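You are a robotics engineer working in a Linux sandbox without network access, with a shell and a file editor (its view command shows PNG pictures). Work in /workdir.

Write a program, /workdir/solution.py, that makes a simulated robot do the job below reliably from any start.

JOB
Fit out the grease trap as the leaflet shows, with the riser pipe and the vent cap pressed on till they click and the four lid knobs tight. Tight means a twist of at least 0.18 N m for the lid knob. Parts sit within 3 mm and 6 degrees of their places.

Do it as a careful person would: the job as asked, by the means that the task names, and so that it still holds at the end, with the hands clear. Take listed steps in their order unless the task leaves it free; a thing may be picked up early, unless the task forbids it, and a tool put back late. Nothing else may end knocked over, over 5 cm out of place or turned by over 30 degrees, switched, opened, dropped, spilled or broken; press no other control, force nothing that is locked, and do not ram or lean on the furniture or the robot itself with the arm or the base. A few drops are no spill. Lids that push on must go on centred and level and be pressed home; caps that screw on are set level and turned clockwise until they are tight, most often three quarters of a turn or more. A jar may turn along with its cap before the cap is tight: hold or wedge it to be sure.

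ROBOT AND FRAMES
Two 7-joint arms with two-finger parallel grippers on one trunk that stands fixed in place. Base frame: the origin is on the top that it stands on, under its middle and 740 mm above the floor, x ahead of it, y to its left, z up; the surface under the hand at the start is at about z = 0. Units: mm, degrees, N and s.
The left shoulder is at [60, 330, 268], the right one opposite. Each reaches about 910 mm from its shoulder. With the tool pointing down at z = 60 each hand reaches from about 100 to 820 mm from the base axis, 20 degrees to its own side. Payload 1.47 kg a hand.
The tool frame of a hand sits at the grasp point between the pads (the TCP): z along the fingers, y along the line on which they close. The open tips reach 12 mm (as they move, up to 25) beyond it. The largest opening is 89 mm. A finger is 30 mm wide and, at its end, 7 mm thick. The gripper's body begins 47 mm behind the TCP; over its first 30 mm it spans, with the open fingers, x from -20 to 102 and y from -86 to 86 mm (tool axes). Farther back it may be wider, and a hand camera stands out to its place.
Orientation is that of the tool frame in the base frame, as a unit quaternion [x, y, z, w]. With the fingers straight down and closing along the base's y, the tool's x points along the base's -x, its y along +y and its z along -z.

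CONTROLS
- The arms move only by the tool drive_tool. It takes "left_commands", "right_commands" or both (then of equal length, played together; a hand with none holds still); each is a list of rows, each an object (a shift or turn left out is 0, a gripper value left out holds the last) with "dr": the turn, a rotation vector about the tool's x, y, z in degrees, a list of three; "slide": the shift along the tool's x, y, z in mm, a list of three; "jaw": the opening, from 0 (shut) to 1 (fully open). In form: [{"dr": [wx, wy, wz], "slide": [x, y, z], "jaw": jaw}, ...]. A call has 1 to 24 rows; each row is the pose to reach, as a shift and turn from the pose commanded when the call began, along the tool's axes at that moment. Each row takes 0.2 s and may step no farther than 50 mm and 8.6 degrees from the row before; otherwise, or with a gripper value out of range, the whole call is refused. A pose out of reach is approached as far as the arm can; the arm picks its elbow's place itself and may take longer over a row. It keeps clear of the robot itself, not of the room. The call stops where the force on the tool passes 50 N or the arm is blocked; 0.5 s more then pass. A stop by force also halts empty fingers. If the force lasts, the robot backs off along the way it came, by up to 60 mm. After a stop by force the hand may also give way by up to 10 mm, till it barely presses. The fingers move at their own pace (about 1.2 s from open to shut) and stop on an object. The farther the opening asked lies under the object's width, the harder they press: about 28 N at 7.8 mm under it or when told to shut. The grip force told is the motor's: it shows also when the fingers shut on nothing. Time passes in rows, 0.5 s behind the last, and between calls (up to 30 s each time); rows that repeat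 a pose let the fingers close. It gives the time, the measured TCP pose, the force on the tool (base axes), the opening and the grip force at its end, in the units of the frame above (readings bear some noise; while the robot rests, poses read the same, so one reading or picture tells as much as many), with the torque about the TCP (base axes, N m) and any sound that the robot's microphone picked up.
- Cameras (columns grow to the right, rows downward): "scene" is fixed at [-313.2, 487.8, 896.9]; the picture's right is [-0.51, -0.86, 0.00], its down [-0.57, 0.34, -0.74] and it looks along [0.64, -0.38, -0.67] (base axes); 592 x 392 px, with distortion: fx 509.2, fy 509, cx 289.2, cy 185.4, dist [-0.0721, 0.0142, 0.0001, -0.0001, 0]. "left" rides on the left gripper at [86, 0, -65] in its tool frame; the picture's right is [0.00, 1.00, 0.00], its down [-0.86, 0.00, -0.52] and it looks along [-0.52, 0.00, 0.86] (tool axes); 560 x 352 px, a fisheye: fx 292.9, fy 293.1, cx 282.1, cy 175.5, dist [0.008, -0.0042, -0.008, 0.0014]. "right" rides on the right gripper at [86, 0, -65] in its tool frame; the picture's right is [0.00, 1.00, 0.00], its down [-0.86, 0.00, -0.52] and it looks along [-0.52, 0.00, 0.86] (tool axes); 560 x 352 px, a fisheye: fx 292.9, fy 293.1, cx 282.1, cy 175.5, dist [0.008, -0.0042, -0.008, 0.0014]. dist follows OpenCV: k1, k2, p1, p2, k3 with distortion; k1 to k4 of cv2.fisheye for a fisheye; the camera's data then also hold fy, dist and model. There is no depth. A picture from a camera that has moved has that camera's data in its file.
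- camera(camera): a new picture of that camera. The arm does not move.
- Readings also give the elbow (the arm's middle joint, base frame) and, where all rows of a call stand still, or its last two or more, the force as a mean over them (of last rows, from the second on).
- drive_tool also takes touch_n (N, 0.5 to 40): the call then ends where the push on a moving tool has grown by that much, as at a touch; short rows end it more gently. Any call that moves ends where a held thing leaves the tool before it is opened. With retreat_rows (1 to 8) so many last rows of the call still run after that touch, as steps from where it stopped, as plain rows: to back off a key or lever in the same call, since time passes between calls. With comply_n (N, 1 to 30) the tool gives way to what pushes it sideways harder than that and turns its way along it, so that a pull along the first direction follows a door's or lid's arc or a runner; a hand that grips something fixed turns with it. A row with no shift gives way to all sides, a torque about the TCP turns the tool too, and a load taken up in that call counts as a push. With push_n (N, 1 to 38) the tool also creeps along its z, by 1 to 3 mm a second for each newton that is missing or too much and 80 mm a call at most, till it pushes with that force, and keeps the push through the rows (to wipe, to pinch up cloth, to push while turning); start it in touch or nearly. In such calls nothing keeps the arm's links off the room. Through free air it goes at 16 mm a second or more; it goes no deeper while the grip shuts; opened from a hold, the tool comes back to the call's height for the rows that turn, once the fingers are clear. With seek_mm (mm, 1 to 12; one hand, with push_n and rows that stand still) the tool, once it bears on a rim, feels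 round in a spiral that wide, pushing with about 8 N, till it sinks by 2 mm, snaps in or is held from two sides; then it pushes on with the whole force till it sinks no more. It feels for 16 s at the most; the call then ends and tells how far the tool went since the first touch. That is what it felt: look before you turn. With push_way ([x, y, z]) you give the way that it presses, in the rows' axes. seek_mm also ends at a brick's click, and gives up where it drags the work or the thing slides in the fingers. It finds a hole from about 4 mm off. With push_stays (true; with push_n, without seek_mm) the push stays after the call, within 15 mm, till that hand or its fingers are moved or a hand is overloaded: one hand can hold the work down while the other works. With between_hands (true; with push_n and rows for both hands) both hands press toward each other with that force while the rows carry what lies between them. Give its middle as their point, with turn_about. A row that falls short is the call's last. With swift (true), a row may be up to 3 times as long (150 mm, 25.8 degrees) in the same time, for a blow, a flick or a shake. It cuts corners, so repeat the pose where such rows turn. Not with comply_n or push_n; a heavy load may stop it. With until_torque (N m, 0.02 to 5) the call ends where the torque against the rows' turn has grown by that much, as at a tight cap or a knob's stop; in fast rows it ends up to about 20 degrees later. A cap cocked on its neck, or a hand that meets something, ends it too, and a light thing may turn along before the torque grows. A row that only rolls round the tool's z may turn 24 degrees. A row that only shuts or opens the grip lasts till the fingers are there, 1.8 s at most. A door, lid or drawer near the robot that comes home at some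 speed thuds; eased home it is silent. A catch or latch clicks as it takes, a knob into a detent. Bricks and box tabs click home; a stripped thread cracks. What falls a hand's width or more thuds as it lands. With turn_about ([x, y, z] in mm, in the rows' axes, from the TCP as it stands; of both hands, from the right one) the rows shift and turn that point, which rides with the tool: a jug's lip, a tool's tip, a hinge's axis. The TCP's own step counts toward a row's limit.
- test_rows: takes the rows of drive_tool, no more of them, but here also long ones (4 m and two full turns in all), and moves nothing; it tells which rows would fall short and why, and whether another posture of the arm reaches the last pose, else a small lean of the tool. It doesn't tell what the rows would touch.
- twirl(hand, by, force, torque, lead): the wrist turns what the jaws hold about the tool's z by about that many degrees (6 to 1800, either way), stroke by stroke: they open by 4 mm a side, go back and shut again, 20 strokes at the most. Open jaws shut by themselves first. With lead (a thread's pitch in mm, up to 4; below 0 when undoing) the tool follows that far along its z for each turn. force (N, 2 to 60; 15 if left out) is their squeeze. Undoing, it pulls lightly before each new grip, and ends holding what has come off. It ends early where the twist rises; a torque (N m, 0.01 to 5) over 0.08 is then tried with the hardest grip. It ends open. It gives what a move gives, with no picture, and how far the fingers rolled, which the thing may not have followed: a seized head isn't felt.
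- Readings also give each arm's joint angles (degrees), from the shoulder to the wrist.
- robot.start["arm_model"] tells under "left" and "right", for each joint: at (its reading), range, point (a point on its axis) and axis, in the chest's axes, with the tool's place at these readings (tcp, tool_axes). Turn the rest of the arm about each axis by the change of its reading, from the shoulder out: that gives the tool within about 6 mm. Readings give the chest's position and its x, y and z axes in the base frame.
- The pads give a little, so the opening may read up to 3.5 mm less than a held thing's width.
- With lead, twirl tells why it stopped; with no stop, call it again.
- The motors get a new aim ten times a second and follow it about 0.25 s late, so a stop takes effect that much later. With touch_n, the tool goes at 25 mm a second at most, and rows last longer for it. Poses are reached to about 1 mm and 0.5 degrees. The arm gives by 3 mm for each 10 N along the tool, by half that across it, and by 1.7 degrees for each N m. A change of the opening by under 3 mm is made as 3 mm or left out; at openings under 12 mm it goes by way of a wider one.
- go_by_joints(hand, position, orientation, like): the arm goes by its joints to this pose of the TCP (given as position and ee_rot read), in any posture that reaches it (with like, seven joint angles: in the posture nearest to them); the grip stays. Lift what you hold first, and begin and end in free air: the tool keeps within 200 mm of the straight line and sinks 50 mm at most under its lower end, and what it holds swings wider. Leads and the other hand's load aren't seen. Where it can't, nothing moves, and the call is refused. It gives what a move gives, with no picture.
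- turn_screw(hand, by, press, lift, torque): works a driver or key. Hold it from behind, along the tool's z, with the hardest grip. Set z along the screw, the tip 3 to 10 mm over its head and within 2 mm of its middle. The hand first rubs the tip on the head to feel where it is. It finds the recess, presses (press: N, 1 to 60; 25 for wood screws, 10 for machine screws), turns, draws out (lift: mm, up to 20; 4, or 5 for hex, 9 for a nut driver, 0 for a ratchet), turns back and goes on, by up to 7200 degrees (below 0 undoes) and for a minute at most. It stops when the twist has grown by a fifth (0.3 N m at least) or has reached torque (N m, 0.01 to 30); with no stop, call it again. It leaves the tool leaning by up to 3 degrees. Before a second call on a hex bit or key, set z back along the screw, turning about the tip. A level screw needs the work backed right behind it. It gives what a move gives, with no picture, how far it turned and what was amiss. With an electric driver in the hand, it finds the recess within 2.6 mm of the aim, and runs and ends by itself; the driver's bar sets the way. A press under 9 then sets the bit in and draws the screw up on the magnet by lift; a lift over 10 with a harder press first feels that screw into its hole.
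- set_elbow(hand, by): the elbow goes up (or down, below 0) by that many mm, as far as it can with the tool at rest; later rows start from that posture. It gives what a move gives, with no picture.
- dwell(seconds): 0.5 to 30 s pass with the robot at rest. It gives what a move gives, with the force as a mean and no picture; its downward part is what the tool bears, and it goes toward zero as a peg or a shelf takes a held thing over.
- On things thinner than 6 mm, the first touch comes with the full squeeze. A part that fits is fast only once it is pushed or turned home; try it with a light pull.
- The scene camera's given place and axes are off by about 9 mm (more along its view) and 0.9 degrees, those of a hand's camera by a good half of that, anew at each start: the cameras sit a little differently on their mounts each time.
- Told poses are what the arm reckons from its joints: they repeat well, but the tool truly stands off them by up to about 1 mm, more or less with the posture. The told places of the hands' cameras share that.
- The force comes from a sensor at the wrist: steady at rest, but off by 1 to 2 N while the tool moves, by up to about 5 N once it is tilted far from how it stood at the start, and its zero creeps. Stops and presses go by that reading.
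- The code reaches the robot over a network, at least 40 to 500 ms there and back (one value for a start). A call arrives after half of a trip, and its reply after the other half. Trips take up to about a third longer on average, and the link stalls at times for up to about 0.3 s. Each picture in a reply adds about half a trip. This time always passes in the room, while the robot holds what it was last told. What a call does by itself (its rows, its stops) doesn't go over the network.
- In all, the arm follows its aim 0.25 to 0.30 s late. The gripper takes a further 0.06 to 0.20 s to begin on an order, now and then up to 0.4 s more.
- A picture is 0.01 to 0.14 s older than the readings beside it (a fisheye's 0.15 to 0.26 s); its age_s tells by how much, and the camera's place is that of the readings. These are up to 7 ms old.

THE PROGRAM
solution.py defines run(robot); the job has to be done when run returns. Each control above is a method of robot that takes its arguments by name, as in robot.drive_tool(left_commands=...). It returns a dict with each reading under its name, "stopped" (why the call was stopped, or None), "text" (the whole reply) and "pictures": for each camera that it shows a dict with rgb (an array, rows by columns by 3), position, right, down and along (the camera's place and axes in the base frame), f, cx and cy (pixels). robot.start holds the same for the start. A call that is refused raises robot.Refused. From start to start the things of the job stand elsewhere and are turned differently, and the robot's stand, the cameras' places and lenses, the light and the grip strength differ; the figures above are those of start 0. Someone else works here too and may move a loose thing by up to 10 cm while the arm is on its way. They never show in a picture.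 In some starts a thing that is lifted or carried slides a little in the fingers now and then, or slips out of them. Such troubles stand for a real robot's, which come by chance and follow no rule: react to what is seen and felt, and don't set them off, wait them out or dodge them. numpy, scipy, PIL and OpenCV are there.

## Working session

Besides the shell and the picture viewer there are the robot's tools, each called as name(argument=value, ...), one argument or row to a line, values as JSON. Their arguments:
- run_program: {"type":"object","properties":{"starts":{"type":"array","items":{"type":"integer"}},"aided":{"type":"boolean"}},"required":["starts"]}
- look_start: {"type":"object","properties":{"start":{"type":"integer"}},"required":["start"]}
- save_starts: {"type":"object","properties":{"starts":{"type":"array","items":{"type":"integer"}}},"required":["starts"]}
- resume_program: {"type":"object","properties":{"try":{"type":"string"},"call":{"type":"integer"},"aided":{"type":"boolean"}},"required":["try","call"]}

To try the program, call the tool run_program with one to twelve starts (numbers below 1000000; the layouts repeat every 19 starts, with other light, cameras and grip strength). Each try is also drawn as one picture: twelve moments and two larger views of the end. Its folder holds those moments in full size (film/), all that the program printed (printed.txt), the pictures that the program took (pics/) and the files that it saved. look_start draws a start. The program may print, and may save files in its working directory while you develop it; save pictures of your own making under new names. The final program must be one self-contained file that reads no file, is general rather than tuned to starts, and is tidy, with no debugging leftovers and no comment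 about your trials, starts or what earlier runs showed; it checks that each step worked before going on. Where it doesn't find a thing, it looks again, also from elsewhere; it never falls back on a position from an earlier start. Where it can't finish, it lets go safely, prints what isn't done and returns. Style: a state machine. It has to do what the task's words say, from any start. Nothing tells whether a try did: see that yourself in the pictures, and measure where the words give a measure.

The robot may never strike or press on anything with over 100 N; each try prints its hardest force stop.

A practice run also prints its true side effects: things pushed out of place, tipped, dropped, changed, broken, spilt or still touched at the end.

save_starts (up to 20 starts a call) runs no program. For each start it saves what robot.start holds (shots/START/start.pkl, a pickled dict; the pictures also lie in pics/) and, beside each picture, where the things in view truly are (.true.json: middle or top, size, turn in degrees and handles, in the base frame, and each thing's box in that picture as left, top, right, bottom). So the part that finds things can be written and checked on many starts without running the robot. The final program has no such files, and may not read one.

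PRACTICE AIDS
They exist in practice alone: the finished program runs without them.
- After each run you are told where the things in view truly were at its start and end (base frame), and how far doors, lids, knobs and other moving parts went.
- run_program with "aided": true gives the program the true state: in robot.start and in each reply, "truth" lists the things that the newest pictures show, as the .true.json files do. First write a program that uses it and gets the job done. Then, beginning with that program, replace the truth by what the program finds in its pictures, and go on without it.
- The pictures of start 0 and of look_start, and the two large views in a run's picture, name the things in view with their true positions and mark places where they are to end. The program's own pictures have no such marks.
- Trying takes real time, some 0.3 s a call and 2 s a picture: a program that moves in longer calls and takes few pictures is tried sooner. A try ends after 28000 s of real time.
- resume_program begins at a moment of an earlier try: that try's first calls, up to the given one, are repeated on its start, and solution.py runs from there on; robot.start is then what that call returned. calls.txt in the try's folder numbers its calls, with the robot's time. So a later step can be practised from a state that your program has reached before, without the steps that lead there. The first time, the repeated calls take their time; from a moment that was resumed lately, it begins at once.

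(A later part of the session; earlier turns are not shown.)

run_program(
  starts=[95,96,99,101,102,103,104,105,108,110,112,113],
  aided=true,
)

```text
start 95: the program ran to its end; ended at 1514 s after 520 calls; force stops 0; side effects: none; picture: runs/036_start95/film.png
truly, at the start (base frame, mm): grease trap tank middle [335.0, -60.0, 67.0], turned -90.0 degrees; inlet baffle middle [396.0, 345.0, 59.0], turned -78.0 degrees; outlet baffle middle [407.0, 296.0, 57.0], turned -78.0 degrees; strainer basket middle [430.0, 209.0, 59.0], turned -78.0 degrees; trap lid middle [319.0, -395.0, 38.0], turned -131.0 degrees; riser pipe middle [317.0, 165.0, 34.0], turned -78.0 degrees; lid knob middle [512.0, 418.0, 10.0], turned 38.0 degrees; lid knob middle [236.0, 443.0, 10.0], turned -21.0 degrees; lid knob middle [199.0, 313.0, 18.0], turned -61.0 degrees; lid knob middle [467.0, 81.0, 10.0], turned 60.0 degrees; vent cap middle [305.0, 222.0, 18.0], turned 53.0 degrees; leaflet middle [603.0, -60.0, 133.0], turned -90.0 degrees; trap parts board middle [355.0, 250.0, 17.0], turned -78.0 degrees; trap lid board middle [358.0, -370.0, 9.0], turned -83.0 degrees
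truly, at the end (base frame, mm): grease trap tank middle [335.0, -60.0, 67.0], turned -90.0 degrees; trap lid middle [334.0, -59.0, 138.0], turned -90.0 degrees; lid knob middle [250.0, -160.0, 131.0], turned -84.0 degrees; lid knob middle [420.0, -160.0, 131.0], turned -23.0 degrees; lid knob middle [420.0, 40.0, 131.0], turned -171.0 degrees; lid knob middle [250.0, 40.0, 131.0], turned 127.0 degrees; vent cap middle [334.0, -149.0, 134.0], turned 23.0 degrees
truly, parts that move: tile snapper lever turns from 0 (shut) to 55 (open) degrees: -0 at the start, -0 to -0 on the way, -0 at the end; green trial tile slides from 0 (shut) to 4 (open) mm: 0 at the start, 0 to 0 on the way, 0 at the end; snapper scoring carriage slides from 0 (shut) to 270 (open) mm: 0 at the start, 0 to 0 on the way, 0 at the end
The grease trap is fitted out.

start 96: the program ran to its end; ended at 1460 s after 545 calls; force stops 0; side effects: none; picture: runs/036_start96/film.png
truly, at the start (base frame, mm): grease trap tank middle [335.0, 240.0, 67.0], turned -90.0 degrees; inlet baffle middle [397.0, 645.0, 59.0], turned -78.0 degrees; outlet baffle middle [407.0, 596.0, 57.0], turned -78.0 degrees; strainer basket middle [431.0, 509.0, 59.0], turned -78.0 degrees; trap lid middle [286.0, -107.0, 38.0], turned -24.0 degrees; riser pipe middle [257.0, 762.0, 19.0], turned 91.0 degrees; lid knob middle [36.0, 551.0, 10.0], turned 61.0 degrees; lid knob middle [154.0, 724.0, 10.0], turned 64.0 degrees; lid knob middle [274.0, 499.0, 18.0], turned -71.0 degrees; lid knob middle [287.0, 701.0, 10.0], turned -167.0 degrees; vent cap middle [281.0, 570.0, 18.0], turned -93.0 degrees; leaflet middle [613.0, 207.0, 133.0], turned -91.0 degrees; trap lid board middle [344.0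, -72.0, 9.0], turned -85.0 degrees; tile snapper lever middle [887.0, -192.0, 291.0], turned to -0.0 degrees (shut 0.0, open 55.0)
truly, at the end (base frame, mm): grease trap tank middle [335.0, 240.0, 67.0], turned -90.0 degrees; trap lid middle [335.0, 239.0, 138.0], turned -90.0 degrees; lid knob middle [420.0, 140.0, 131.0], turned 34.0 degrees; lid knob middle [250.0, 140.0, 131.0], turned -110.0 degrees; lid knob middle [250.0, 340.0, 131.0], turned 86.0 degrees; lid knob middle [420.0, 340.0, 131.0], turned 57.0 degrees; vent cap middle [335.0, 149.0, 134.0], turned 177.0 degrees
truly, parts that move: tile snapper lever turns from 0 (shut) to 55 (open) degrees: -0 at the start, -0 to -0 on the way, -0 at the end; cream trial tile slides from 0 (shut) to 4 (open) mm: 0 at the start, 0 to 0 on the way, 0 at the end; green trial tile slides from 0 (shut) to 4 (open) mm: 0 at the start, 0 to 0 on the way, 0 at the end
The grease trap is fitted out.

start 99: the program ran to its end; ended at 1995 s after 629 calls; force stops 0; side effects: none; picture: runs/036_start99/film.png
truly, at the start (base frame, mm): grease trap tank middle [285.0, -210.0, 67.0], turned -90.0 degrees; inlet baffle middle [347.0, 195.0, 59.0], turned -78.0 degrees; outlet baffle middle [357.0, 146.0, 57.0], turned -78.0 degrees; strainer basket middle [380.0, 59.0, 59.0], turned -78.0 degrees; trap lid middle [275.0, -533.0, 38.0], turned -132.0 degrees; riser pipe middle [418.0, -74.0, 19.0], turned -4.0 degrees; lid knob middle [210.0, -37.0, 18.0], turned -16.0 degrees; lid knob middle [75.0, 228.0, 10.0], turned 94.0 degrees; lid knob middle [233.0, 279.0, 10.0], turned -134.0 degrees; lid knob middle [36.0, -116.0, 10.0], turned -44.0 degrees; vent cap middle [242.0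, 93.0, 18.0], turned -84.0 degrees; trap parts board middle [305.0, 100.0, 17.0], turned -78.0 degrees; leaflet middle [560.0, -213.0, 133.0], turned -90.0 degrees; trap lid board middle [304.0, -512.0, 9.0], turned -82.0 degrees
truly, at the end (base frame, mm): grease trap tank middle [285.0, -210.0, 67.0], turned -90.0 degrees; trap lid middle [285.0, -211.0, 138.0], turned -90.0 degrees; lid knob middle [200.0, -310.0, 131.0], turned -82.0 degrees; lid knob middle [370.0, -110.0, 131.0], turned -13.0 degrees; lid knob middle [370.0, -310.0, 131.0], turned 106.0 degrees; lid knob middle [200.0, -110.0, 131.0], turned -104.0 degrees; vent cap middle [285.0, -301.0, 134.0], turned -174.0 degrees; orange work t-shirt middle [262.0, -818.0, 44.0], its own corners (two of the hem, then the upper outer ends) [[270.0, -912.0, 3.0], [244.0, -808.0, 2.0], [391.0, -899.0, 12.0], [202.0, -887.0, 1.0]], the middle of its top edge [294.0, -708.0, 5.0], 12% lying open
truly, parts that move: tile snapper lever turns from 0 (shut) to 55 (open) degrees: -0 at the start, -0 to -0 on the way, -0 at the end; snapper wheel stem slides from 0 (shut) to 4 (open) mm: -0 at the start, -0 to -0 on the way, -0 at the end; snapper scoring wheel turns from 0 (shut) to 360 (open) degrees: 0 at the start, 0 to 0 on the way, 0 at the end; snapper scoring carriage slides from 0 (shut) to 270 (open) mm: 0 at the start, 0 to 0 on the way, 0 at the end; green trial tile slides from 0 (shut) to 4 (open) mm: 0 at the start, 0 to 0 on the way, 0 at the end
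A view was left out: there is no clear way for the left hand
The grease trap is fitted out.

start 101: the program ran to its end; ended at 1531 s after 537 calls; force stops 0; side effects: none; picture: runs/036_start101/film.png
truly, at the start (base frame, mm): grease trap tank middle [335.0, 340.0, 67.0], turned -90.0 degrees; inlet baffle middle [397.0, 745.0, 59.0], turned -78.0 degrees; outlet baffle middle [407.0, 696.0, 57.0], turned -78.0 degrees; strainer basket middle [449.0, 632.0, 59.0], turned 105.0 degrees; trap lid middle [249.0, 19.0, 37.0], turned -27.0 degrees; riser pipe middle [167.0, 481.0, 19.0], turned 121.0 degrees; lid knob middle [266.0, 833.0, 10.0], turned -148.0 degrees; lid knob middle [351.0, 522.0, 18.0], turned 177.0 degrees; lid knob middle [63.0, 670.0, 10.0], turned 64.0 degrees; lid knob middle [218.0, 703.0, 18.0], turned -85.0 degrees; vent cap middle [330.0, 636.0, 18.0], turned 26.0 degrees; trap lid board middle [320.0, 45.0, 9.0], turned -85.0 degrees; leaflet middle [620.0, 331.0, 133.0], turned -91.0 degrees; orange work t-shirt middle [312.0, -268.0, 44.0], its own corners (two of the hem, then the upper outer ends) [[320.0, -362.0, 3.0], [294.0, -258.0, 2.0], [441.0, -349.0, 12.0], [253.0, -337.0, 1.0]], the middle of its top edge [344.0, -158.0, 5.0], 12% lying open; tile snapper lever middle [887.0, -92.0, 291.0], turned to -0.0 degrees (shut 0.0, open 55.0)
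truly, at the end (base frame, mm): grease trap tank middle [335.0, 340.0, 67.0], turned -90.0 degrees; trap lid middle [335.0, 341.0, 138.0], turned -90.0 degrees; lid knob middle [420.0, 440.0, 131.0], turned 168.0 degrees; lid knob middle [250.0, 240.0, 131.0], turned 136.0 degrees; lid knob middle [420.0, 240.0, 131.0], turned -78.0 degrees; lid knob middle [250.0, 440.0, 131.0], turned -101.0 degrees; vent cap middle [335.0, 251.0, 134.0], turned -48.0 degrees
truly, parts that move: tile snapper lever turns from 0 (shut) to 55 (open) degrees: -0 at the start, -0 to -0 on the way, -0 at the end; cream trial tile slides from 0 (shut) to 4 (open) mm: 0 at the start, 0 to 0 on the way, 0 at the end; green trial tile slides from 0 (shut) to 4 (open) mm: 0 at the start, 0 to 0 on the way, 0 at the end
The grease trap is fitted out.

start 102: the program ran to its end; ended at 1671 s after 593 calls; force stops 0; side effects: none; picture: runs/036_start102/film.png
truly, at the start (base frame, mm): grease trap tank middle [335.0, -210.0, 67.0], turned -90.0 degrees; inlet baffle middle [397.0, 195.0, 59.0], turned -78.0 degrees; outlet baffle middle [407.0, 146.0, 57.0], turned -78.0 degrees; strainer basket middle [439.0, 44.0, 59.0], turned 24.0 degrees; trap lid middle [276.0, -511.0, 38.0], turned 8.0 degrees; riser pipe middle [523.0, 45.0, 26.0], turned 63.0 degrees; lid knob middle [30.0, 117.0, 10.0], turned -137.0 degrees; lid knob middle [172.0, -35.0, 10.0], turned -74.0 degrees; lid knob middle [363.0, 259.0, 10.0], turned -87.0 degrees; lid knob middle [117.0, 250.0, 10.0], turned 162.0 degrees; vent cap middle [297.0, 97.0, 18.0], turned -78.0 degrees; leaflet middle [610.0, -214.0, 133.0], turned -91.0 degrees; trap parts board middle [355.0, 100.0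, 17.0], turned -78.0 degrees; trap lid board middle [332.0, -511.0, 9.0], turned -88.0 degrees
truly, at the end (base frame, mm): grease trap tank middle [335.0, -210.0, 67.0], turned -90.0 degrees; trap lid middle [335.0, -211.0, 138.0], turned -90.0 degrees; lid knob middle [250.0, -110.0, 131.0], turned -139.0 degrees; lid knob middle [250.0, -310.0, 131.0], turned -75.0 degrees; lid knob middle [420.0, -310.0, 131.0], turned 117.0 degrees; lid knob middle [420.0, -110.0, 131.0], turned -41.0 degrees; vent cap middle [335.0, -301.0, 134.0], turned 148.0 degrees
truly, parts that move: tile snapper lever turns from 0 (shut) to 55 (open) degrees: -0 at the start, -0 to -0 on the way, -0 at the end; snapper scoring carriage slides from 0 (shut) to 270 (open) mm: 0 at the start, 0 to 0 on the way, 0 at the end; snapper wheel stem slides from 0 (shut) to 4 (open) mm: -0 at the start, -0 to -0 on the way, -0 at the end; snapper scoring wheel turns from 0 (shut) to 360 (open) degrees: -0 at the start, -0 to -0 on the way, -0 at the end
The grease trap is fitted out.

start 103: the program ran to its end; ended at 1709 s after 617 calls; force stops 0; side effects: none; picture: runs/036_start103/film.png
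truly, at the start (base frame, mm): grease trap tank middle [335.0, -160.0, 67.0], turned -90.0 degrees; inlet baffle middle [397.0, 245.0, 59.0], turned -78.0 degrees; outlet baffle middle [407.0, 196.0, 57.0], turned -78.0 degrees; strainer basket middle [460.0, 112.0, 59.0], turned -175.0 degrees; trap lid middle [328.0, -492.0, 38.0], turned 4.0 degrees; riser pipe middle [327.0, 38.0, 27.0], turned -46.0 degrees; lid knob middle [434.0, 366.0, 10.0], turned 58.0 degrees; lid knob middle [16.0, 128.0, 10.0], turned -112.0 degrees; lid knob middle [259.0, 218.0, 18.0], turned 103.0 degrees; lid knob middle [339.0, 317.0, 10.0], turned -110.0 degrees; vent cap middle [332.0, 116.0, 18.0], turned 7.0 degrees; trap parts board middle [355.0, 150.0, 17.0], turned -78.0 degrees; leaflet middle [612.0, -161.0, 133.0], turned -88.0 degrees
truly, at the end (base frame, mm): grease trap tank middle [334.0, -161.0, 67.0], turned -90.0 degrees; trap lid middle [335.0, -161.0, 138.0], turned -90.0 degrees; lid knob middle [249.0, -260.0, 131.0], turned -48.0 degrees; lid knob middle [419.0, -261.0, 131.0], turned -159.0 degrees; lid knob middle [250.0, -60.0, 131.0], turned 67.0 degrees; lid knob middle [420.0, -61.0, 131.0], turned -121.0 degrees; vent cap middle [334.0, -251.0, 134.0], turned 37.0 degrees
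truly, parts that move: tile snapper lever turns from 0 (shut) to 55 (open) degrees: -0 at the start, -0 to -0 on the way, -0 at the end; snapper wheel stem slides from 0 (shut) to 4 (open) mm: -0 at the start, -0 to -0 on the way, -0 at the end; snapper scoring wheel turns from 0 (shut) to 360 (open) degrees: 0 at the start, 0 to 0 on the way, 0 at the end; snapper scoring carriage slides from 0 (shut) to 270 (open) mm: 0 at the start, 0 to 0 on the way, 0 at the end; green trial tile slides from 0 (shut) to 4 (open) mm: 0 at the start, 0 to 0 on the way, 0 at the end
Setback in PICK: the riser is no longer where it was
The grease trap is fitted out.

start 104: the program ran to its end; ended at 1583 s after 574 calls; force stops 0; side effects: none; picture: runs/036_start104/film.png
truly, at the start (base frame, mm): grease trap tank middle [335.0, -160.0, 67.0], turned -90.0 degrees; inlet baffle middle [397.0, 245.0, 59.0], turned -78.0 degrees; outlet baffle middle [407.0, 196.0, 57.0], turned -78.0 degrees; strainer basket middle [430.0, 109.0, 59.0], turned -78.0 degrees; trap lid middle [305.0, -492.0, 38.0], turned 14.0 degrees; riser pipe middle [278.0, 347.0, 19.0], turned 121.0 degrees; lid knob middle [347.0, 66.0, 18.0], turned 55.0 degrees; lid knob middle [154.0, 237.0, 10.0], turned 99.0 degrees; lid knob middle [562.0, 232.0, 10.0], turned -53.0 degrees; lid knob middle [178.0, 30.0, 10.0], turned -1.0 degrees; vent cap middle [297.0, 147.0, 18.0], turned -78.0 degrees; trap parts board middle [355.0, 150.0, 17.0], turned -78.0 degrees; leaflet middle [606.0, -183.0, 133.0], turned -90.0 degrees
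truly, at the end (base frame, mm): grease trap tank middle [335.0, -160.0, 67.0], turned -90.0 degrees; trap lid middle [334.0, -160.0, 138.0], turned -90.0 degrees; lid knob middle [420.0, -60.0, 131.0], turned 70.0 degrees; lid knob middle [420.0, -260.0, 131.0], turned -72.0 degrees; lid knob middle [250.0, -260.0, 131.0], turned -145.0 degrees; lid knob middle [250.0, -60.0, 131.0], turned -59.0 degrees; vent cap middle [334.0, -250.0, 134.0], turned -45.0 degrees
truly, parts that move: tile snapper lever turns from 0 (shut) to 55 (open) degrees: -0 at the start, -0 to -0 on the way, -0 at the end; snapper scoring carriage slides from 0 (shut) to 270 (open) mm: -0 at the start, -0 to -0 on the way, -0 at the end
Setback in PICK: the cap is no longer where it was
The grease trap is fitted out.

start 105: the program ran to its end; ended at 814 s after 380 calls; force stops 0; side effects: none; picture: runs/036_start105/film.png
truly, at the start (base frame, mm): grease trap tank middle [335.0, -60.0, 67.0], turned -90.0 degrees; inlet baffle middle [397.0, 345.0, 59.0], turned -78.0 degrees; outlet baffle middle [407.0, 296.0, 57.0], turned -78.0 degrees; strainer basket middle [431.0, 209.0, 59.0], turned -78.0 degrees; trap lid middle [399.0, -404.0, 38.0], turned -1.0 degrees; riser pipe middle [278.0, 149.0, 27.0], turned 1.0 degrees; lid knob middle [160.0, 355.0, 13.0], turned -134.0 degrees; lid knob middle [368.0, 459.0, 10.0], turned -179.0 degrees; lid knob middle [161.0, 102.0, 10.0], turned -102.0 degrees; lid knob middle [470.0, 153.0, 18.0], turned -64.0 degrees; vent cap middle [335.0, 230.0, 18.0], turned -88.0 degrees; leaflet middle [603.0, -60.0, 133.0], turned -90.0 degrees; trap parts board middle [356.0, 250.0, 17.0], turned -78.0 degrees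; trap lid board middle [345.0, -360.0, 9.0], turned -84.0 degrees
truly, at the end (base frame, mm): grease trap tank middle [335.0, -60.0, 67.0], turned -90.0 degrees; trap lid middle [335.0, -61.0, 138.0], turned -90.0 degrees; lid knob middle [160.0, 355.0, 13.0], turned -134.0 degrees; lid knob middle [368.0, 459.0, 10.0], turned -179.0 degrees; lid knob middle [161.0, 102.0, 10.0], turned -102.0 degrees; lid knob middle [470.0, 153.0, 18.0], turned -64.0 degrees; vent cap middle [335.0, 230.0, 18.0], turned -88.0 degrees
truly, parts that move: tile snapper lever turns from 0 (shut) to 55 (open) degrees: -0 at the start, -0 to -0 on the way, -0 at the end; snapper wheel stem slides from 0 (shut) to 4 (open) mm: -0 at the start, -0 to -0 on the way, -0 at the end; snapper scoring wheel turns from 0 (shut) to 360 (open) degrees: -0 at the start, -0 to -0 on the way, -0 at the end; green trial tile slides from 0 (shut) to 4 (open) mm: 0 at the start, 0 to 0 on the way, 0 at the end; cream trial tile slides from 0 (shut) to 4 (open) mm: 0 at the start, 0 to 0 on the way, 0 at the end
Setback in PLAN: no hand can take the knob as it lies
Setback in PLAN: no hand can take the knob as it lies
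Setback in PLAN: no hand can take the knob as it lies
Setback in PLAN: no hand can take the knob as it lies
Setback in PLAN: no hand can take the knob as it lies
Setback in PLAN: no hand can take the knob as it lies
Setback in PLAN: no hand can take the knob as it lies
Setback in PLAN: no hand can take the knob as it lies
Setback in PLAN: no hand can take the knob as it lies
Setback in PLAN: no hand can take the knob as it lies
Setback in PLAN: no hand can take the knob as it lies
Not done: knob, knob, knob, knob, cap

start 108: the program ran to its end; ended at 1304 s after 548 calls; force stops 8, the hardest at 88 N; side effects: none; picture: runs/036_start108/film.png
truly, at the start (base frame, mm): grease trap tank middle [295.0, 131.0, 67.0], turned 175.0 degrees; inlet baffle middle [397.0, 545.0, 59.0], turned -78.0 degrees; outlet baffle middle [407.0, 496.0, 57.0], turned -78.0 degrees; strainer basket middle [410.0, 367.0, 59.0], turned 108.0 degrees; trap lid middle [320.0, -157.0, 38.0], turned 14.0 degrees; riser pipe middle [340.0, 655.0, 19.0], turned 132.0 degrees; lid knob middle [79.0, 542.0, 10.0], turned 55.0 degrees; lid knob middle [73.0, 246.0, 10.0], turned 23.0 degrees; lid knob middle [279.0, 508.0, 18.0], turned -23.0 degrees; lid knob middle [309.0, 336.0, 18.0], turned -103.0 degrees; vent cap middle [303.0, 389.0, 18.0], turned -85.0 degrees; trap parts board middle [356.0, 450.0, 17.0], turned -78.0 degrees; leaflet middle [603.0, 140.0, 133.0], turned -90.0 degrees; trap lid board middle [320.0, -157.0, 9.0], turned -76.0 degrees
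truly, at the end (base frame, mm): grease trap tank middle [430.0, 79.0, 67.0], turned 166.0 degrees; trap lid middle [429.0, 78.0, 138.0], turned 166.0 degrees; lid knob middle [547.0, 138.0, 131.0], turned 27.0 degrees; lid knob middle [81.0, 250.0, 10.0], turned 39.0 degrees; lid knob middle [279.0, 508.0, 18.0], turned -23.0 degrees; lid knob middle [309.0, 336.0, 18.0], turned -103.0 degrees; vent cap middle [303.0, 389.0, 18.0], turned -85.0 degrees
truly, parts that move: green trial tile slides from 0 (shut) to 4 (open) mm: 0 at the start, 0 to 0 on the way, 0 at the end; tile snapper lever turns from 0 (shut) to 55 (open) degrees: -0 at the start, -0 to -0 on the way, -0 at the end; cream trial tile slides from 0 (shut) to 4 (open) mm: 0 at the start, 0 to 0 on the way, 0 at the end
 in PICK: the left hand was stopped on its way down: the pose is out of reach
Setback in PICK: the knob does not come up freely
A view was left out: the right hand was stopped on its way: stopped (right hand): the force on the tool passed its limit at 57 N (the readings are from after the stop); the commanded pose is now the measured one
A view was left out: the right hand was stopped on its way: stopped (right hand): the force on the tool passed its limit at 74 N (the readings are from after the stop); the commanded pose is now the measured one
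A view was left out: the right hand was stopped on its way: stopped (right hand): the force on the tool passed its limit at 66 N (the readings are from after the stop); the commanded pose is now the measured one
A view was left out: the right hand was stopped on its way: stopped (right hand): the force on the tool passed its limit at 64 N (the readings are from after the stop); the commanded pose is now the measured one
A view was left out: the right hand was stopped on its way: stopped (right hand): the force on the tool passed its limit at 53 N (the readings are from after the stop); the commanded pose is now the measured one
A view was left out: the right hand was stopped on its way: stopped (right hand): the force on the tool passed its limit at 88 N (the readings are from after the stop); the commanded pose is now the measured one
A view was left out: the right hand was stopped on its way: stopped (right hand): the force on the tool passed its limit at 58 N (the readings are from after the stop); the commanded pose is now the measured one
A view was left out: the right hand was stopped on its way: stopped (right hand): the force on the tool passed its limit at 55 N (the readings are from after the stop); the commanded pose is now the measured one
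Setback in PLAN: no hand can take the knob as it lies
Setback in PICK: the right hand was stopped on its way down: the pose is out of reach
Setback in PLAN: no hand can take the knob as it lies
Setback in PICK: the left hand was stopped on its way down: the pose is out of reach
Setback in PICK: the right hand was stopped on its way down: the pose is out of reach
Setback in PLAN: no hand can take the knob as it lies
Setback in PICK: the right hand was stopped on its way down: the pose is out of reach
Setback in PLAN: no hand can take the knob as it lies
Setback in PICK: the left hand was stopped on its way down: the pose is out of reach
Not done: knob, knob, knob, cap

start 110: the program ran to its end; ended at 1995 s after 955 calls; force stops 0; side effects: none; picture: runs/036_start110/film.png
truly, at the start (base frame, mm): grease trap tank middle [335.0, -160.0, 67.0], turned -90.0 degrees; inlet baffle middle [396.0, 245.0, 59.0], turned -78.0 degrees; outlet baffle middle [407.0, 196.0, 57.0], turned -78.0 degrees; strainer basket middle [430.0, 109.0, 59.0], turned -78.0 degrees; trap lid middle [314.0, -495.0, 38.0], turned -4.0 degrees; riser pipe middle [316.0, 23.0, 27.0], turned -163.0 degrees; lid knob middle [336.0, 364.0, 10.0], turned -114.0 degrees; lid knob middle [194.0, 216.0, 18.0], turned 143.0 degrees; lid knob middle [42.0, 199.0, 10.0], turned 56.0 degrees; lid knob middle [282.0, 356.0, 10.0], turned -131.0 degrees; vent cap middle [297.0, 147.0, 18.0], turned -78.0 degrees; trap parts board middle [355.0, 150.0, 17.0], turned -78.0 degrees; leaflet middle [605.0, -172.0, 133.0], turned -91.0 degrees
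truly, at the end (base frame, mm): grease trap tank middle [335.0, -160.0, 67.0], turned -90.0 degrees; inlet baffle middle [396.0, 245.0, 59.0], turned -78.0 degrees; outlet baffle middle [407.0, 196.0, 57.0], turned -78.0 degrees; strainer basket middle [430.0, 109.0, 59.0], turned -78.0 degrees; trap lid middle [314.0, -495.0, 38.0], turned -4.0 degrees; riser pipe middle [634.0, -344.0, 29.0], turned 165.0 degrees; lid knob middle [336.0, 364.0, 10.0], turned -114.0 degrees; lid knob middle [194.0, 216.0, 18.0], turned 143.0 degrees; lid knob middle [282.0, 356.0, 10.0], turned -131.0 degrees; vent cap middle [297.0, 147.0, 18.0], turned -78.0 degrees
truly, parts that move: brown flat box right front ear turns from 90 (shut) to 0 (open) degrees: -0 at the start, -0 to -0 on the way, -0 at the end; snapper scoring wheel turns from 0 (shut) to 360 (open) degrees: 0 at the start, 0 to 0 on the way, 0 at the end; tile snapper lever turns from 0 (shut) to 55 (open) degrees: -0 at the start, -0 to -0 on the way, -0 at the end; green trial tile slides from 0 (shut) to 4 (open) mm: 0 at the start, 0 to 0 on the way, 0 at the end; snapper wheel stem slides from 0 (shut) to 4 (open) mm: -0 at the start, -0 to -0 on the way, -0 at the end; snapper scoring carriage slides from 0 (shut) to 270 (open) mm: 0 at the start, 0 to 0 on the way, 0 at the end; cream trial tile slides from 0 (shut) to 4 (open) mm: 0 at the start, 0 to 0 on the way, 0 at the end; brown flat box right side turns from 90 (shut) to 0 (open) degrees: 0 at the start, 0 to 0 on the way, 0 at the end
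Setback in SET_DOWN: the riser slipped out of the fingers
A view was left out: the right hand was stopped on its way: stopped (right hand): the held thing left the tool; the commanded pose is now the measured one
A view was left out: there is no clear way for the left hand
A view was left out: there is no clear way for the left hand
A view was left out: there is no clear way for the left hand
A view was left out: there is no clear way for the left hand
Setback in LOCATE: the riser is nowhere to be seen
A view was left out: there is no clear way for the right hand
A view was left out: there is no clear way for the right hand
Setback in LOCATE: the riser is nowhere to be seen
A view was left out: there is no clear way for the right hand
Setback in LOCATE: the riser is nowhere to be seen
A view was left out: there is no clear way for the left hand
A view was left out: there is no clear way for the left hand
A view was left out: there is no clear way for the left hand
Setback in LOCATE: the riser is nowhere to be seen
Not done: riser, inlet baffle, outlet baffle, basket, lid, knob, knob, knob, knob, cap

start 112: the program ran to its end; ended at 876 s after 289 calls; force stops 0; side effects: none; picture: runs/036_start112/film.png
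truly, at the start (base frame, mm): grease trap tank middle [287.0, -54.0, 67.0], turned -8.0 degrees; inlet baffle middle [397.0, 345.0, 59.0], turned -78.0 degrees; outlet baffle middle [407.0, 296.0, 57.0], turned -78.0 degrees; strainer basket middle [431.0, 209.0, 59.0], turned -78.0 degrees; trap lid middle [369.0, -355.0, 38.0], turned -173.0 degrees; riser pipe middle [501.0, 451.0, 19.0], turned -158.0 degrees; lid knob middle [336.0, 164.0, 18.0], turned -19.0 degrees; lid knob middle [261.0, 356.0, 18.0], turned 72.0 degrees; lid knob middle [121.0, 116.0, 10.0], turned -26.0 degrees; lid knob middle [258.0, 303.0, 18.0], turned -70.0 degrees; vent cap middle [297.0, 247.0, 18.0], turned -78.0 degrees; leaflet middle [603.0, -60.0, 133.0], turned -90.0 degrees; trap parts board middle [356.0, 250.0, 17.0], turned -78.0 degrees; trap lid board middle [328.0, -335.0, 9.0], turned -85.0 degrees
truly, at the end (base frame, mm): grease trap tank middle [287.0, -54.0, 67.0], turned -8.0 degrees; inlet baffle middle [264.0, -38.0, 15.0], turned -101.0 degrees; outlet baffle middle [407.0, 296.0, 57.0], turned -78.0 degrees; strainer basket middle [431.0, 209.0, 59.0], turned -78.0 degrees; trap lid middle [369.0, -355.0, 38.0], turned -173.0 degrees; riser pipe middle [376.0, -65.0, 80.0], turned 67.0 degrees; lid knob middle [336.0, 164.0, 18.0], turned -19.0 degrees; lid knob middle [261.0, 356.0, 18.0], turned 72.0 degrees; lid knob middle [121.0, 116.0, 10.0], turned -26.0 degrees; lid knob middle [258.0, 303.0, 18.0], turned -70.0 degrees; vent cap middle [297.0, 247.0, 18.0], turned -78.0 degrees
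truly, parts that move: tile snapper lever turns from 0 (shut) to 55 (open) degrees: -0 at the start, -0 to -0 on the way, -0 at the end
Setback in SET_DOWN: the left hand was stopped on its way: stopped (left hand): the held thing left the tool; the commanded pose is now the measured one
Setback in RECOVER: the riser slipped out of the fingers
Setback in INSERT: the left hand was stopped on its way: stopped (left hand): the held thing left the tool; the commanded pose is now the measured one
Setback in RECOVER: the inlet baffle slipped out of the fingers
Setback in PLAN: no hand can take the inlet baffle as it lies
Setback in PLAN: no hand can take the inlet baffle as it lies
Setback in PLAN: no hand can take the inlet baffle as it lies
Setback in PLAN: no hand can take the inlet baffle as it lies
Setback in PLAN: no hand can take the inlet baffle as it lies
Setback in PLAN: no hand can take the inlet baffle as it lies
Setback in PLAN: no hand can take the inlet baffle as it lies
Setback in PLAN: no hand can take the inlet baffle as it lies
Setback in PLAN: no hand can take the inlet baffle as it lies
Not done: inlet baffle, outlet baffle, basket, lid, knob, knob, knob, knob, cap

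start 113: the program ran to its end; ended at 1869 s after 608 calls; force stops 0; side effects: none; picture: runs/036_start113/film.png
truly, at the start (base frame, mm): grease trap tank middle [335.0, -160.0, 67.0], turned -90.0 degrees; inlet baffle middle [397.0, 245.0, 59.0], turned -78.0 degrees; outlet baffle middle [407.0, 196.0, 57.0], turned -78.0 degrees; strainer basket middle [430.0, 109.0, 59.0], turned -78.0 degrees; trap lid middle [344.0, -492.0, 38.0], turned 109.0 degrees; riser pipe middle [249.0, 52.0, 27.0], turned 151.0 degrees; lid knob middle [126.0, -2.0, 10.0], turned -157.0 degrees; lid knob middle [271.0, 196.0, 18.0], turned -34.0 degrees; lid knob middle [430.0, 378.0, 10.0], turned -48.0 degrees; lid knob middle [243.0, 249.0, 18.0], turned 100.0 degrees; vent cap middle [321.0, 106.0, 18.0], turned 126.0 degrees; leaflet middle [603.0, -160.0, 133.0], turned -90.0 degrees; trap parts board middle [355.0, 150.0, 17.0], turned -78.0 degrees
truly, at the end (base frame, mm): grease trap tank middle [335.0, -160.0, 67.0], turned -90.0 degrees; trap lid middle [334.0, -160.0, 138.0], turned -90.0 degrees; lid knob middle [420.0, -260.0, 131.0], turned -28.0 degrees; lid knob middle [250.0, -260.0, 131.0], turned 135.0 degrees; lid knob middle [420.0, -60.0, 131.0], turned 171.0 degrees; lid knob middle [250.0, -60.0, 131.0], turned 30.0 degrees; vent cap middle [335.0, -250.0, 135.0], turned 158.0 degrees
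truly, parts that move: tile snapper lever turns from 0 (shut) to 55 (open) degrees: -0 at the start, -0 to -0 on the way, -0 at the end; snapper wheel stem slides from 0 (shut) to 4 (open) mm: -0 at the start, -0 to -0 on the way, -0 at the end; snapper scoring wheel turns from 0 (shut) to 360 (open) degrees: -0 at the start, -0 to -0 on the way, -0 at the end
Setback in PICK: the riser is no longer where it was
The grease trap is fitted out.
```

```bash
cd /workdir && ls && wc -l src/*.py && ls runs | tail -20
```

```text
T38.pkl
base0.py
build.sh
cal0.py
cal1.py
cal2.py
cal3.py
cal_0.pkl
cal_1.pkl
cal_10.pkl
cal_13.pkl
cal_17.pkl
cal_3.pkl
cal_4.pkl
cal_5.pkl
cal_6.pkl
cal_7.pkl
cfg.txt
col.py
dbg.py
det1.py
det2.py
det3.py
devlog.py
devrun.py
dim1.py
dim2.py
dim3.py
dv.py
dv2.py
e1.py
e2.py
e3.py
e4.py
e5.py
e6.py
ed.py
h1.py
h2.py
h3.py
inh.py
lib.py
ln.sh
m0.png
m12.png
m18.png
m6.png
meas.py
mklib.sh
mont.py
om.py
pics
pics.py
pics2.py
q1.py
refs.py
rl.py
rs.py
rs.sh
runs
s1.txt
s2.txt
shots
sim0.py
sim1.py
sim2.py
sim3.py
sim4.py
simall.sh
solution.py
src
src_bak_1105
src_bak_1630
src_v1
start0
t30.py
t31.py
t32.py
t33.py
t34.py
t35.py
t36.py
t37.py
t38.py
t40.py
t41.npy
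t41.py
t42.py
t43.py
t44.py
t45.py
t46.py
t47.py
t48.py
t_data.py
t_man1.py
t_man2.py
t_meas.py
t_probe.py
t_settle.py
t_survey.py
tl.py
tmp1.py
tr.sh
v.png
v2.png
x_hand.py
   100 src/a_geom.py
   156 src/b_shapes.py
   105 src/c_arm.py
   229 src/d_view.py
    95 src/e_fit.py
   184 src/f_parts.py
   277 src/g_find.py
   133 src/h_scene.py
   113 src/i_hand.py
   359 src/j_plan.py
    42 src/k_move.py
   256 src/l_eyes.py
   409 src/m_job.py
  2458 total
031_start73
032_start59
032_start62
032_start65
032_start68
033_start59
034_start62
035_start68
036_start101
036_start102
036_start103
036_start104
036_start105
036_start108
036_start110
036_start112
036_start113
036_start95
036_start96
036_start99
```

```bash
cd /workdir && cat tr.sh ln.sh q1.py pics.py rs.py build.sh devrun.py devlog.py dv2.py h3.py
```

```text
# tr.sh dir from to [extra filter]
awk -v a=$2 -v b=$3 '{n=$1; gsub(/\[/,"",n); if (n+0>0) c=n+0; if (c>=a && c<=b) print}' /workdir/runs/$1/trace.txt | sed 's/array//g; s/ true t/ T/; s/  */ /g' | cut -c1-${W:-190} | grep -v "${4:-zzzz}"
sed -n "$2,$3p" /workdir/runs/$1/trace.txt | sed 's/array//g; s/ true t/ T/; s/  */ /g' | grep -v "${4:-zzzz}" | cut -c1-${W:-170}
import pickle,sys,numpy as np
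L=pickle.load(open(f'runs/{sys.argv[1]}/log.pkl','rb')); a,b=int(sys.argv[2]),int(sys.argv[3])
import os
base=int(open(f'runs/{sys.argv[1]}/base.txt').read()) if os.path.exists(f'runs/{sys.argv[1]}/base.txt') else 0
L=[x for x in L if x[0]!='note']
for i,(n,k,r) in enumerate(L):
    i+=base
    if a<=i<=b:
        h=k.get('hand') or k.get('camera') or ('left' if 'left_commands' in k else 'right')
        kk={x:v for x,v in k.items() if x not in('left_commands','right_commands','like','orientation','position','hand','push_way')}
        rows=k.get(h+'_commands')
        if rows: kk['rows']=(len(rows),{x:np.round(v,1).tolist() for x,v in rows[-1].items()})
        if 'position' in k: kk['to']=np.round(k['position']).tolist()
        if 'refused' in r: print(i,n,h,kk,'REFUSED',r['refused'][:260]); continue
        extra=[l for l in r['text'].split('\n') if not l.startswith(('left_','right_','chest','time_s'))]
        print(i,n,h,kk,'t',r.get('time_s'),r.get(h+'_position'),np.round(r.get(h+'_joint angles',0)).tolist(),'F',r.get(h+'_ft_force'),'op',r.get(h+'_opening'),' | '.join(extra)[:230])
print([ (i+base,r['heard']) for i,(n,k,r) in enumerate(L) if r.get('heard')])
import sys,cv2,numpy as np,os
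from rl import readlog
d=sys.argv[1]; L=[x for x in readlog('runs/'+d) if x[0]!='note']
base=int(open(f'runs/{d}/base.txt').read()) if os.path.exists(f'runs/{d}/base.txt') else 0
a,b=int(sys.argv[2]),int(sys.argv[3]); ims=[]
for i,(n,k,r) in enumerate(L):
    if a<=i+base<=b and n=='camera':
        im=list(r['pictures'].values())[0]['rgb'][...,::-1].copy(); cv2.putText(im,str(i+base),(5,20),0,0.6,(0,255,255),2); ims.append(im)
ims=ims[:6]
if len(ims)%2: ims.append(0*ims[0])
cv2.imwrite('v.png',np.vstack([np.hstack(ims[i:i+2]) for i in range(0,len(ims),2)]))
# rs.py until run:call ...
import sys,pickle,os
R=[]
for a in sys.argv[2:]:
    d,c=a.split(':'); c=int(c); L=[x for x in pickle.load(open(f'runs/{d}/log.pkl','rb')) if x[0]!='note']; b=int(open(f'runs/{d}/base.txt').read()) if os.path.exists(f'runs/{d}/base.txt') else 0
    r=[x[2] for x in L[:c-b+1] if 'time_s' in x[2] and 'left_position' in x[2]][-1]; R.append((d,c,[r['time_s'],*r['right_position'],*r['left_position']]))
open('cfg.txt','w').write(repr(dict(resumes=R,hook='h3.py',until=sys.argv[1].replace('_',' '),drops={}))); os.system('./build.sh devlog.py devrun.py')
#!/bin/bash
# build.sh extra... : core sources followed by the given files
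cd /workdir; cat src/[a-y]_*.py "$@" > solution.py; python3 -c "import ast;ast.parse(open('solution.py').read())"


import os, time, traceback, builtins
def print(*a):
    with open('trace.txt','a') as f: builtins.print(*a,file=f)
    if not str(a[0]).startswith(('  ','[')): builtins.print(*a)
_G = {}
NM = {'grease trap tank':'tank','inlet baffle':'inlet baffle','outlet baffle':'outlet baffle','strainer basket':'basket','trap lid':'lid','riser pipe':'riser','lid knob':'knob','vent cap':'cap','leaflet':'leaflet'}
def _last(key):
    for n,k,r in reversed(_G['robot']._log):
        if r.get(key) is not None: return r[key]
def trace(tag, who, info='', T=None):
    rb=_G.get('robot')
    if rb is None: return
    calls=_G.get('base',0)+sum(1 for n,k,r in rb._log if n not in('start','note'))
    if tag=='state':
        print('[%d t%.0f cpu%.0f] %s %s'%(calls,_last('time_s'),time.process_time(),who.state.name,who.thing.name if who.thing else ''))
        if _G.get('save',True):
            hs=[who]+who.hands
            for h in hs: h.robot=None
            _G.setdefault('cps',{})[calls]=_pickle.dumps(_plain(who))
            for h in hs: h.robot=rb
        if who.state.name==_G.get('stop'): who.state=State.FINISH
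        return
    if tag=='plan':
        p=who; print('   plan',p.thing.name,p.hand.name,'lean',p.grip.lean,'w',p.grip.width,'cost %.1f (%.1f %.1f)'%(p.cost,p.pick.cost,p.place.cost),'op',p.pick.opening,p.place.opening,'seat+%d'%p.release if p.seat is not None else 'spot',p.goal[:3,3].round(),'tilt %d'%tilt(p.goal)); return
    extra=''
    if tag in('twirl','twist'):
        yaw=lambda:[(t['yaw'],t['centre'][2]) for t in (_last('truth') or []) if 'knob' in t['name'] and np.linalg.norm(who.tool[:2,3]-t['centre'][:2])<15]
        extra=str(yaw())
        if tag=='twist':
            if not _G.get('probe'): return
            who.open_to(0); ms=[]
            for k in range(8):
                who.drive([{'dr':[0,0,0.75]},{'dr':[0,0,1.5]}]); ms.append(round(who.moment[2],2))
            extra+=' %s mean %.2f then %s'%(ms,np.mean(ms[2:]),yaw())
    if T is not None:
        name=who.name.replace('closed ',''); C=apply(T,MODELS[name].middle); extra='at %s t%.1f'%(C.round(1),tilt(T))
        tr=[t for t in (_last('truth') or []) if NM.get(t['name'])==name]
        if tr:
            t=min(tr,key=lambda t:np.linalg.norm(C-t['centre'])); extra+=' err %s true t%s'%((C-t['centre']).round(1),t['tilt'])
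            if name not in ROUND_PARTS: extra+=' dyaw %.1f'%wrap(bearing(T)-t['yaw'],180 if name not in('tank','lid') else 360)
    print('   %d'%calls,tag,who.name,str(info).replace('np.float64',''),extra)
def _plain(job):
    sc=job.scene; idx=lambda t: None if t not in sc.things else sc.things.index(t)
    tr=job.transfer
    return dict(things=[dict(vars(t),model=t.name) for t in sc.things],scene={k:v for k,v in vars(sc).items() if k in('table','bare')},
        solids={k:[(s.frame,s.half,s.round) for s in getattr(sc,k)] for k in('boards','racks','clutter')},
        hands=[dict({k:v for k,v in vars(h).items() if k not in('robot','arm','camera','load')},load=idx(h.load),mount=h.camera.mount,gains=h.camera.gains) for h in job.hands],
        job={k:v for k,v in vars(job).items() if isinstance(v,(int,float,str,bool))},state=job.state.name,thing=idx(job.thing),surveys=job.eyes.surveys,
        transfer=tr and dict(thing=idx(tr.thing),hand=job.hands.index(tr.hand),grip=vars(tr.grip),pick=vars(tr.pick),place=vars(tr.place),seat=tr.seat,release=tr.release))
def _restore(job,d):
    sc=job.scene; th=lambda i: None if i is None else sc.things[i]
    sc.things=sc.things[:len(d['things'])]
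    for t,v in zip(sc.things,d['things']): vars(t).update({k:x for k,x in v.items() if k!='clicked'},model=MODELS[v['model']])
    vars(sc).update(d['scene']); vars(sc).update({k:[Solid(*s) for s in v] for k,v in d['solids'].items()})
    for h,v in zip(job.hands,d['hands']):
        v=dict(v); h.camera.mount,h.camera.gains=v.pop('mount'),v.pop('gains'); vars(h).update(v,load=th(v['load']))
    vars(job).update(d['job']); job.state=State[d['state']]; job.thing=th(d['thing']); job.eyes.surveys=d['surveys']; t=d['transfer']
    job.transfer=t and Transfer(th(t.get('thing',d['thing'])),job.hands[t['hand']],Grip(**t['grip']),Reach(**t['pick']),Reach(**t['place']),t['seat'],t.get('release',0))
def run(robot):
    np.set_printoptions(suppress=True,precision=2,linewidth=170)
    rb=_G['robot']=Logged(robot); cfg=eval(open('/workdir/cfg.txt').read()); _G.update(cfg)
    if cfg.get('resumes'): cfg['resume']=min(cfg['resumes'],key=lambda r:np.abs(np.array(r[2])-[robot.start['time_s'],*robot.start['right_position'],*robot.start['left_position']]).sum())[:2]
    try:
        if cfg.get('resume'):
            d,call=cfg['resume']; _G['base']=call; first=_pickle.load(open(f'/workdir/runs/{d}/first.pkl','rb')); rb.start=first
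            open('base.txt','w').write(str(call))
            _G['cps']={k:v for k,v in _pickle.load(open(f'/workdir/runs/{d}/cps.pkl','rb')).items() if k<=call}
        _pickle.dump(rb.start,open('first.pkl','wb'))
        job=Job(rb)
        if cfg.get('resume'): _restore(job,_pickle.loads(_G['cps'][call]))
        if cfg.get('hook'): exec(open('/workdir/'+cfg['hook']).read(),dict(globals(),job=job,rb=rb))
        else: job.run()
    except Exception: traceback.print_exc(); print(traceback.format_exc())
    finally:
        rb.save(); _pickle.dump(_G.get('cps',{}),open('cps.pkl','wb'))
import pickle as _pickle
class Logged:
    def __init__(s,robot):
        s._r=robot; s.start=robot.start; s.Refused=robot.Refused; s._log=[('start',{},robot.start)]
    def __getattr__(s,name):
        f=getattr(s._r,name)
        def call(**kw):
            try: r=f(**kw)
            except s._r.Refused as e:
                s._log.append((name,kw,{'refused':str(e)})); raise
            s._log.append((name,kw,r)); return r
        return call
    def note(s,tag,**kw): s._log.append(('note',dict(tag=tag,**kw),{}))
    def save(s):
        out=[]
        for n,k,r in s._log:
            r=dict(r)
            if r.get('pictures'):
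                r['pictures']={c:dict(p,rgb=cv2.imencode('.png',p['rgb'])[1]) for c,p in r['pictures'].items()}
            out.append((n,k,r))
        _pickle.dump(out,open('log.pkl','wb'))
from dv import *
import lib
def runviews(d):
    """views of a full run, keyed by call number, with the calibrated cameras and checkpoints"""
    L=readlog(d); first=pickle.load(open(d+'/first.pkl','rb')); cams={h:Camera(first['pictures'][h]) for h in HANDS}
    cps={k:pickle.loads(v) for k,v in pickle.load(open(d+'/cps.pkl','rb')).items()}
    for h,v in zip(HANDS,cps[max(cps)]['hands']): cams[h].mount,cams[h].gains=v['mount'],v['gains']
    V={}; i=int(open(d+'/base.txt').read()) if os.path.exists(d+'/base.txt') else 0; R={}
    for n,k,r in L:
        if n not in('start','note'): i+=1
        R[i]=(n,k,r)
        if 'left_position' in r: last=r
        if n=='camera' and k['camera'] in HANDS:
            h=k['camera']; v=View(cams[h],r['pictures'][h]['rgb'],tool_of(last,h),last[h+'_opening']); v.hand=h; v.truth=r.get('truth'); V[i]=v
    return V,cps,R,first
class Fake:
    Refused=ZeroDivisionError
    def __init__(s,start): s.start=start
def jobat(first,cps,call):
    job=Job(Fake(first)); lib._restore(job,cps[max(k for k in cps if k<=call)]); return job
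def lab(v,t,z=1):
    im=cv2.resize(v.rgb[...,::-1],None,fx=z,fy=z,interpolation=cv2.INTER_CUBIC); cv2.putText(im,str(t),(4,16),0,0.55,(0,255,255),2); return im
# practice only: drops parts on purpose. cfg drops={name:(low,high) share of the way}
def setup(job,rb):
    rng=np.random.default_rng(int(abs(rb.start['left_position'][0]*10+rb.start['pictures']['left']['f']*1000))+_G.get('seed',0))
    todo=dict(_G['drops']); go=job.mover.go; fin=job.finish; choose=job.choose
    def truth(name): return [(t['centre'],t['yaw'],t['tilt']) for t in _last('truth') or [] if NM.get(t['name'])==name]
    def go2(hand,goal,posture):
        if not(hand.load and hand.load.name in todo and job.state.name in _G.get('states',('INSERT','SET_DOWN'))): return go(hand,goal,posture)
        share=rng.uniform(*todo.pop(hand.load.name))
        for o in job.hands:
            if o is not hand: job.mover.park(o)
        route=[hand.joints]+next(job.planner.routes(hand,posture)); path=np.vstack([np.linspace(a,b,20) for a,b in zip(route,route[1:])])
        T=hand.arm.forward(path)[0]; s=np.r_[0,np.cumsum(np.linalg.norm(np.diff(T[:,:3,3],axis=0),axis=1))]; k=int(np.searchsorted(s,min(share,1)*s[-1]-1e-6))
        if _G.get('over'): k=int(np.argmin(np.linalg.norm(T[:,:2,3]-job.scene.tank.pose[:2,3],axis=1))); share=min(share,.99)
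        if share>=1: go(hand,goal,posture)
        elif s[k]>15: go(hand,T[k],path[k])
        v=(T[min(k+1,len(T)-1)]-T[k])[:3,3]; v=unit(v*(1,1,0))*20@hand.aim[:3,:3]*(share<1); j=(hand.opening+12)/FULL_OPENING
        hand.drive([{'slide':list(v*(i+1)),'jaw':j} for i in range(3)]); hand.open_to(0); hand.rest()
        print('DROPPED',hand.load.name,'share %.2f'%share,hand.tool[:3,3].round()); raise Setback('dropped on purpose')
    def fin2():
        if job.thing and not job.thing.done and job.thing.name!=_G['until']:
            print('GAVE UP',job.thing.name,truth(job.thing.name)); job.thing.done=True
            for h in job.hands: job.put_straight_down(h)
            return State.CHOOSE
        return fin()
    def choose2():
        if job.thing and job.thing.done: print('DONE',job.thing.name,truth(job.thing.name),'setbacks',job.setbacks,'plans',job.plans)
        s=choose(); return State.FINISH if job.thing.name==_G['until'] else s
    job.mover.go=go2; job.finish=fin2; job.choose=choose2
setup(job,rb); job.run()
```

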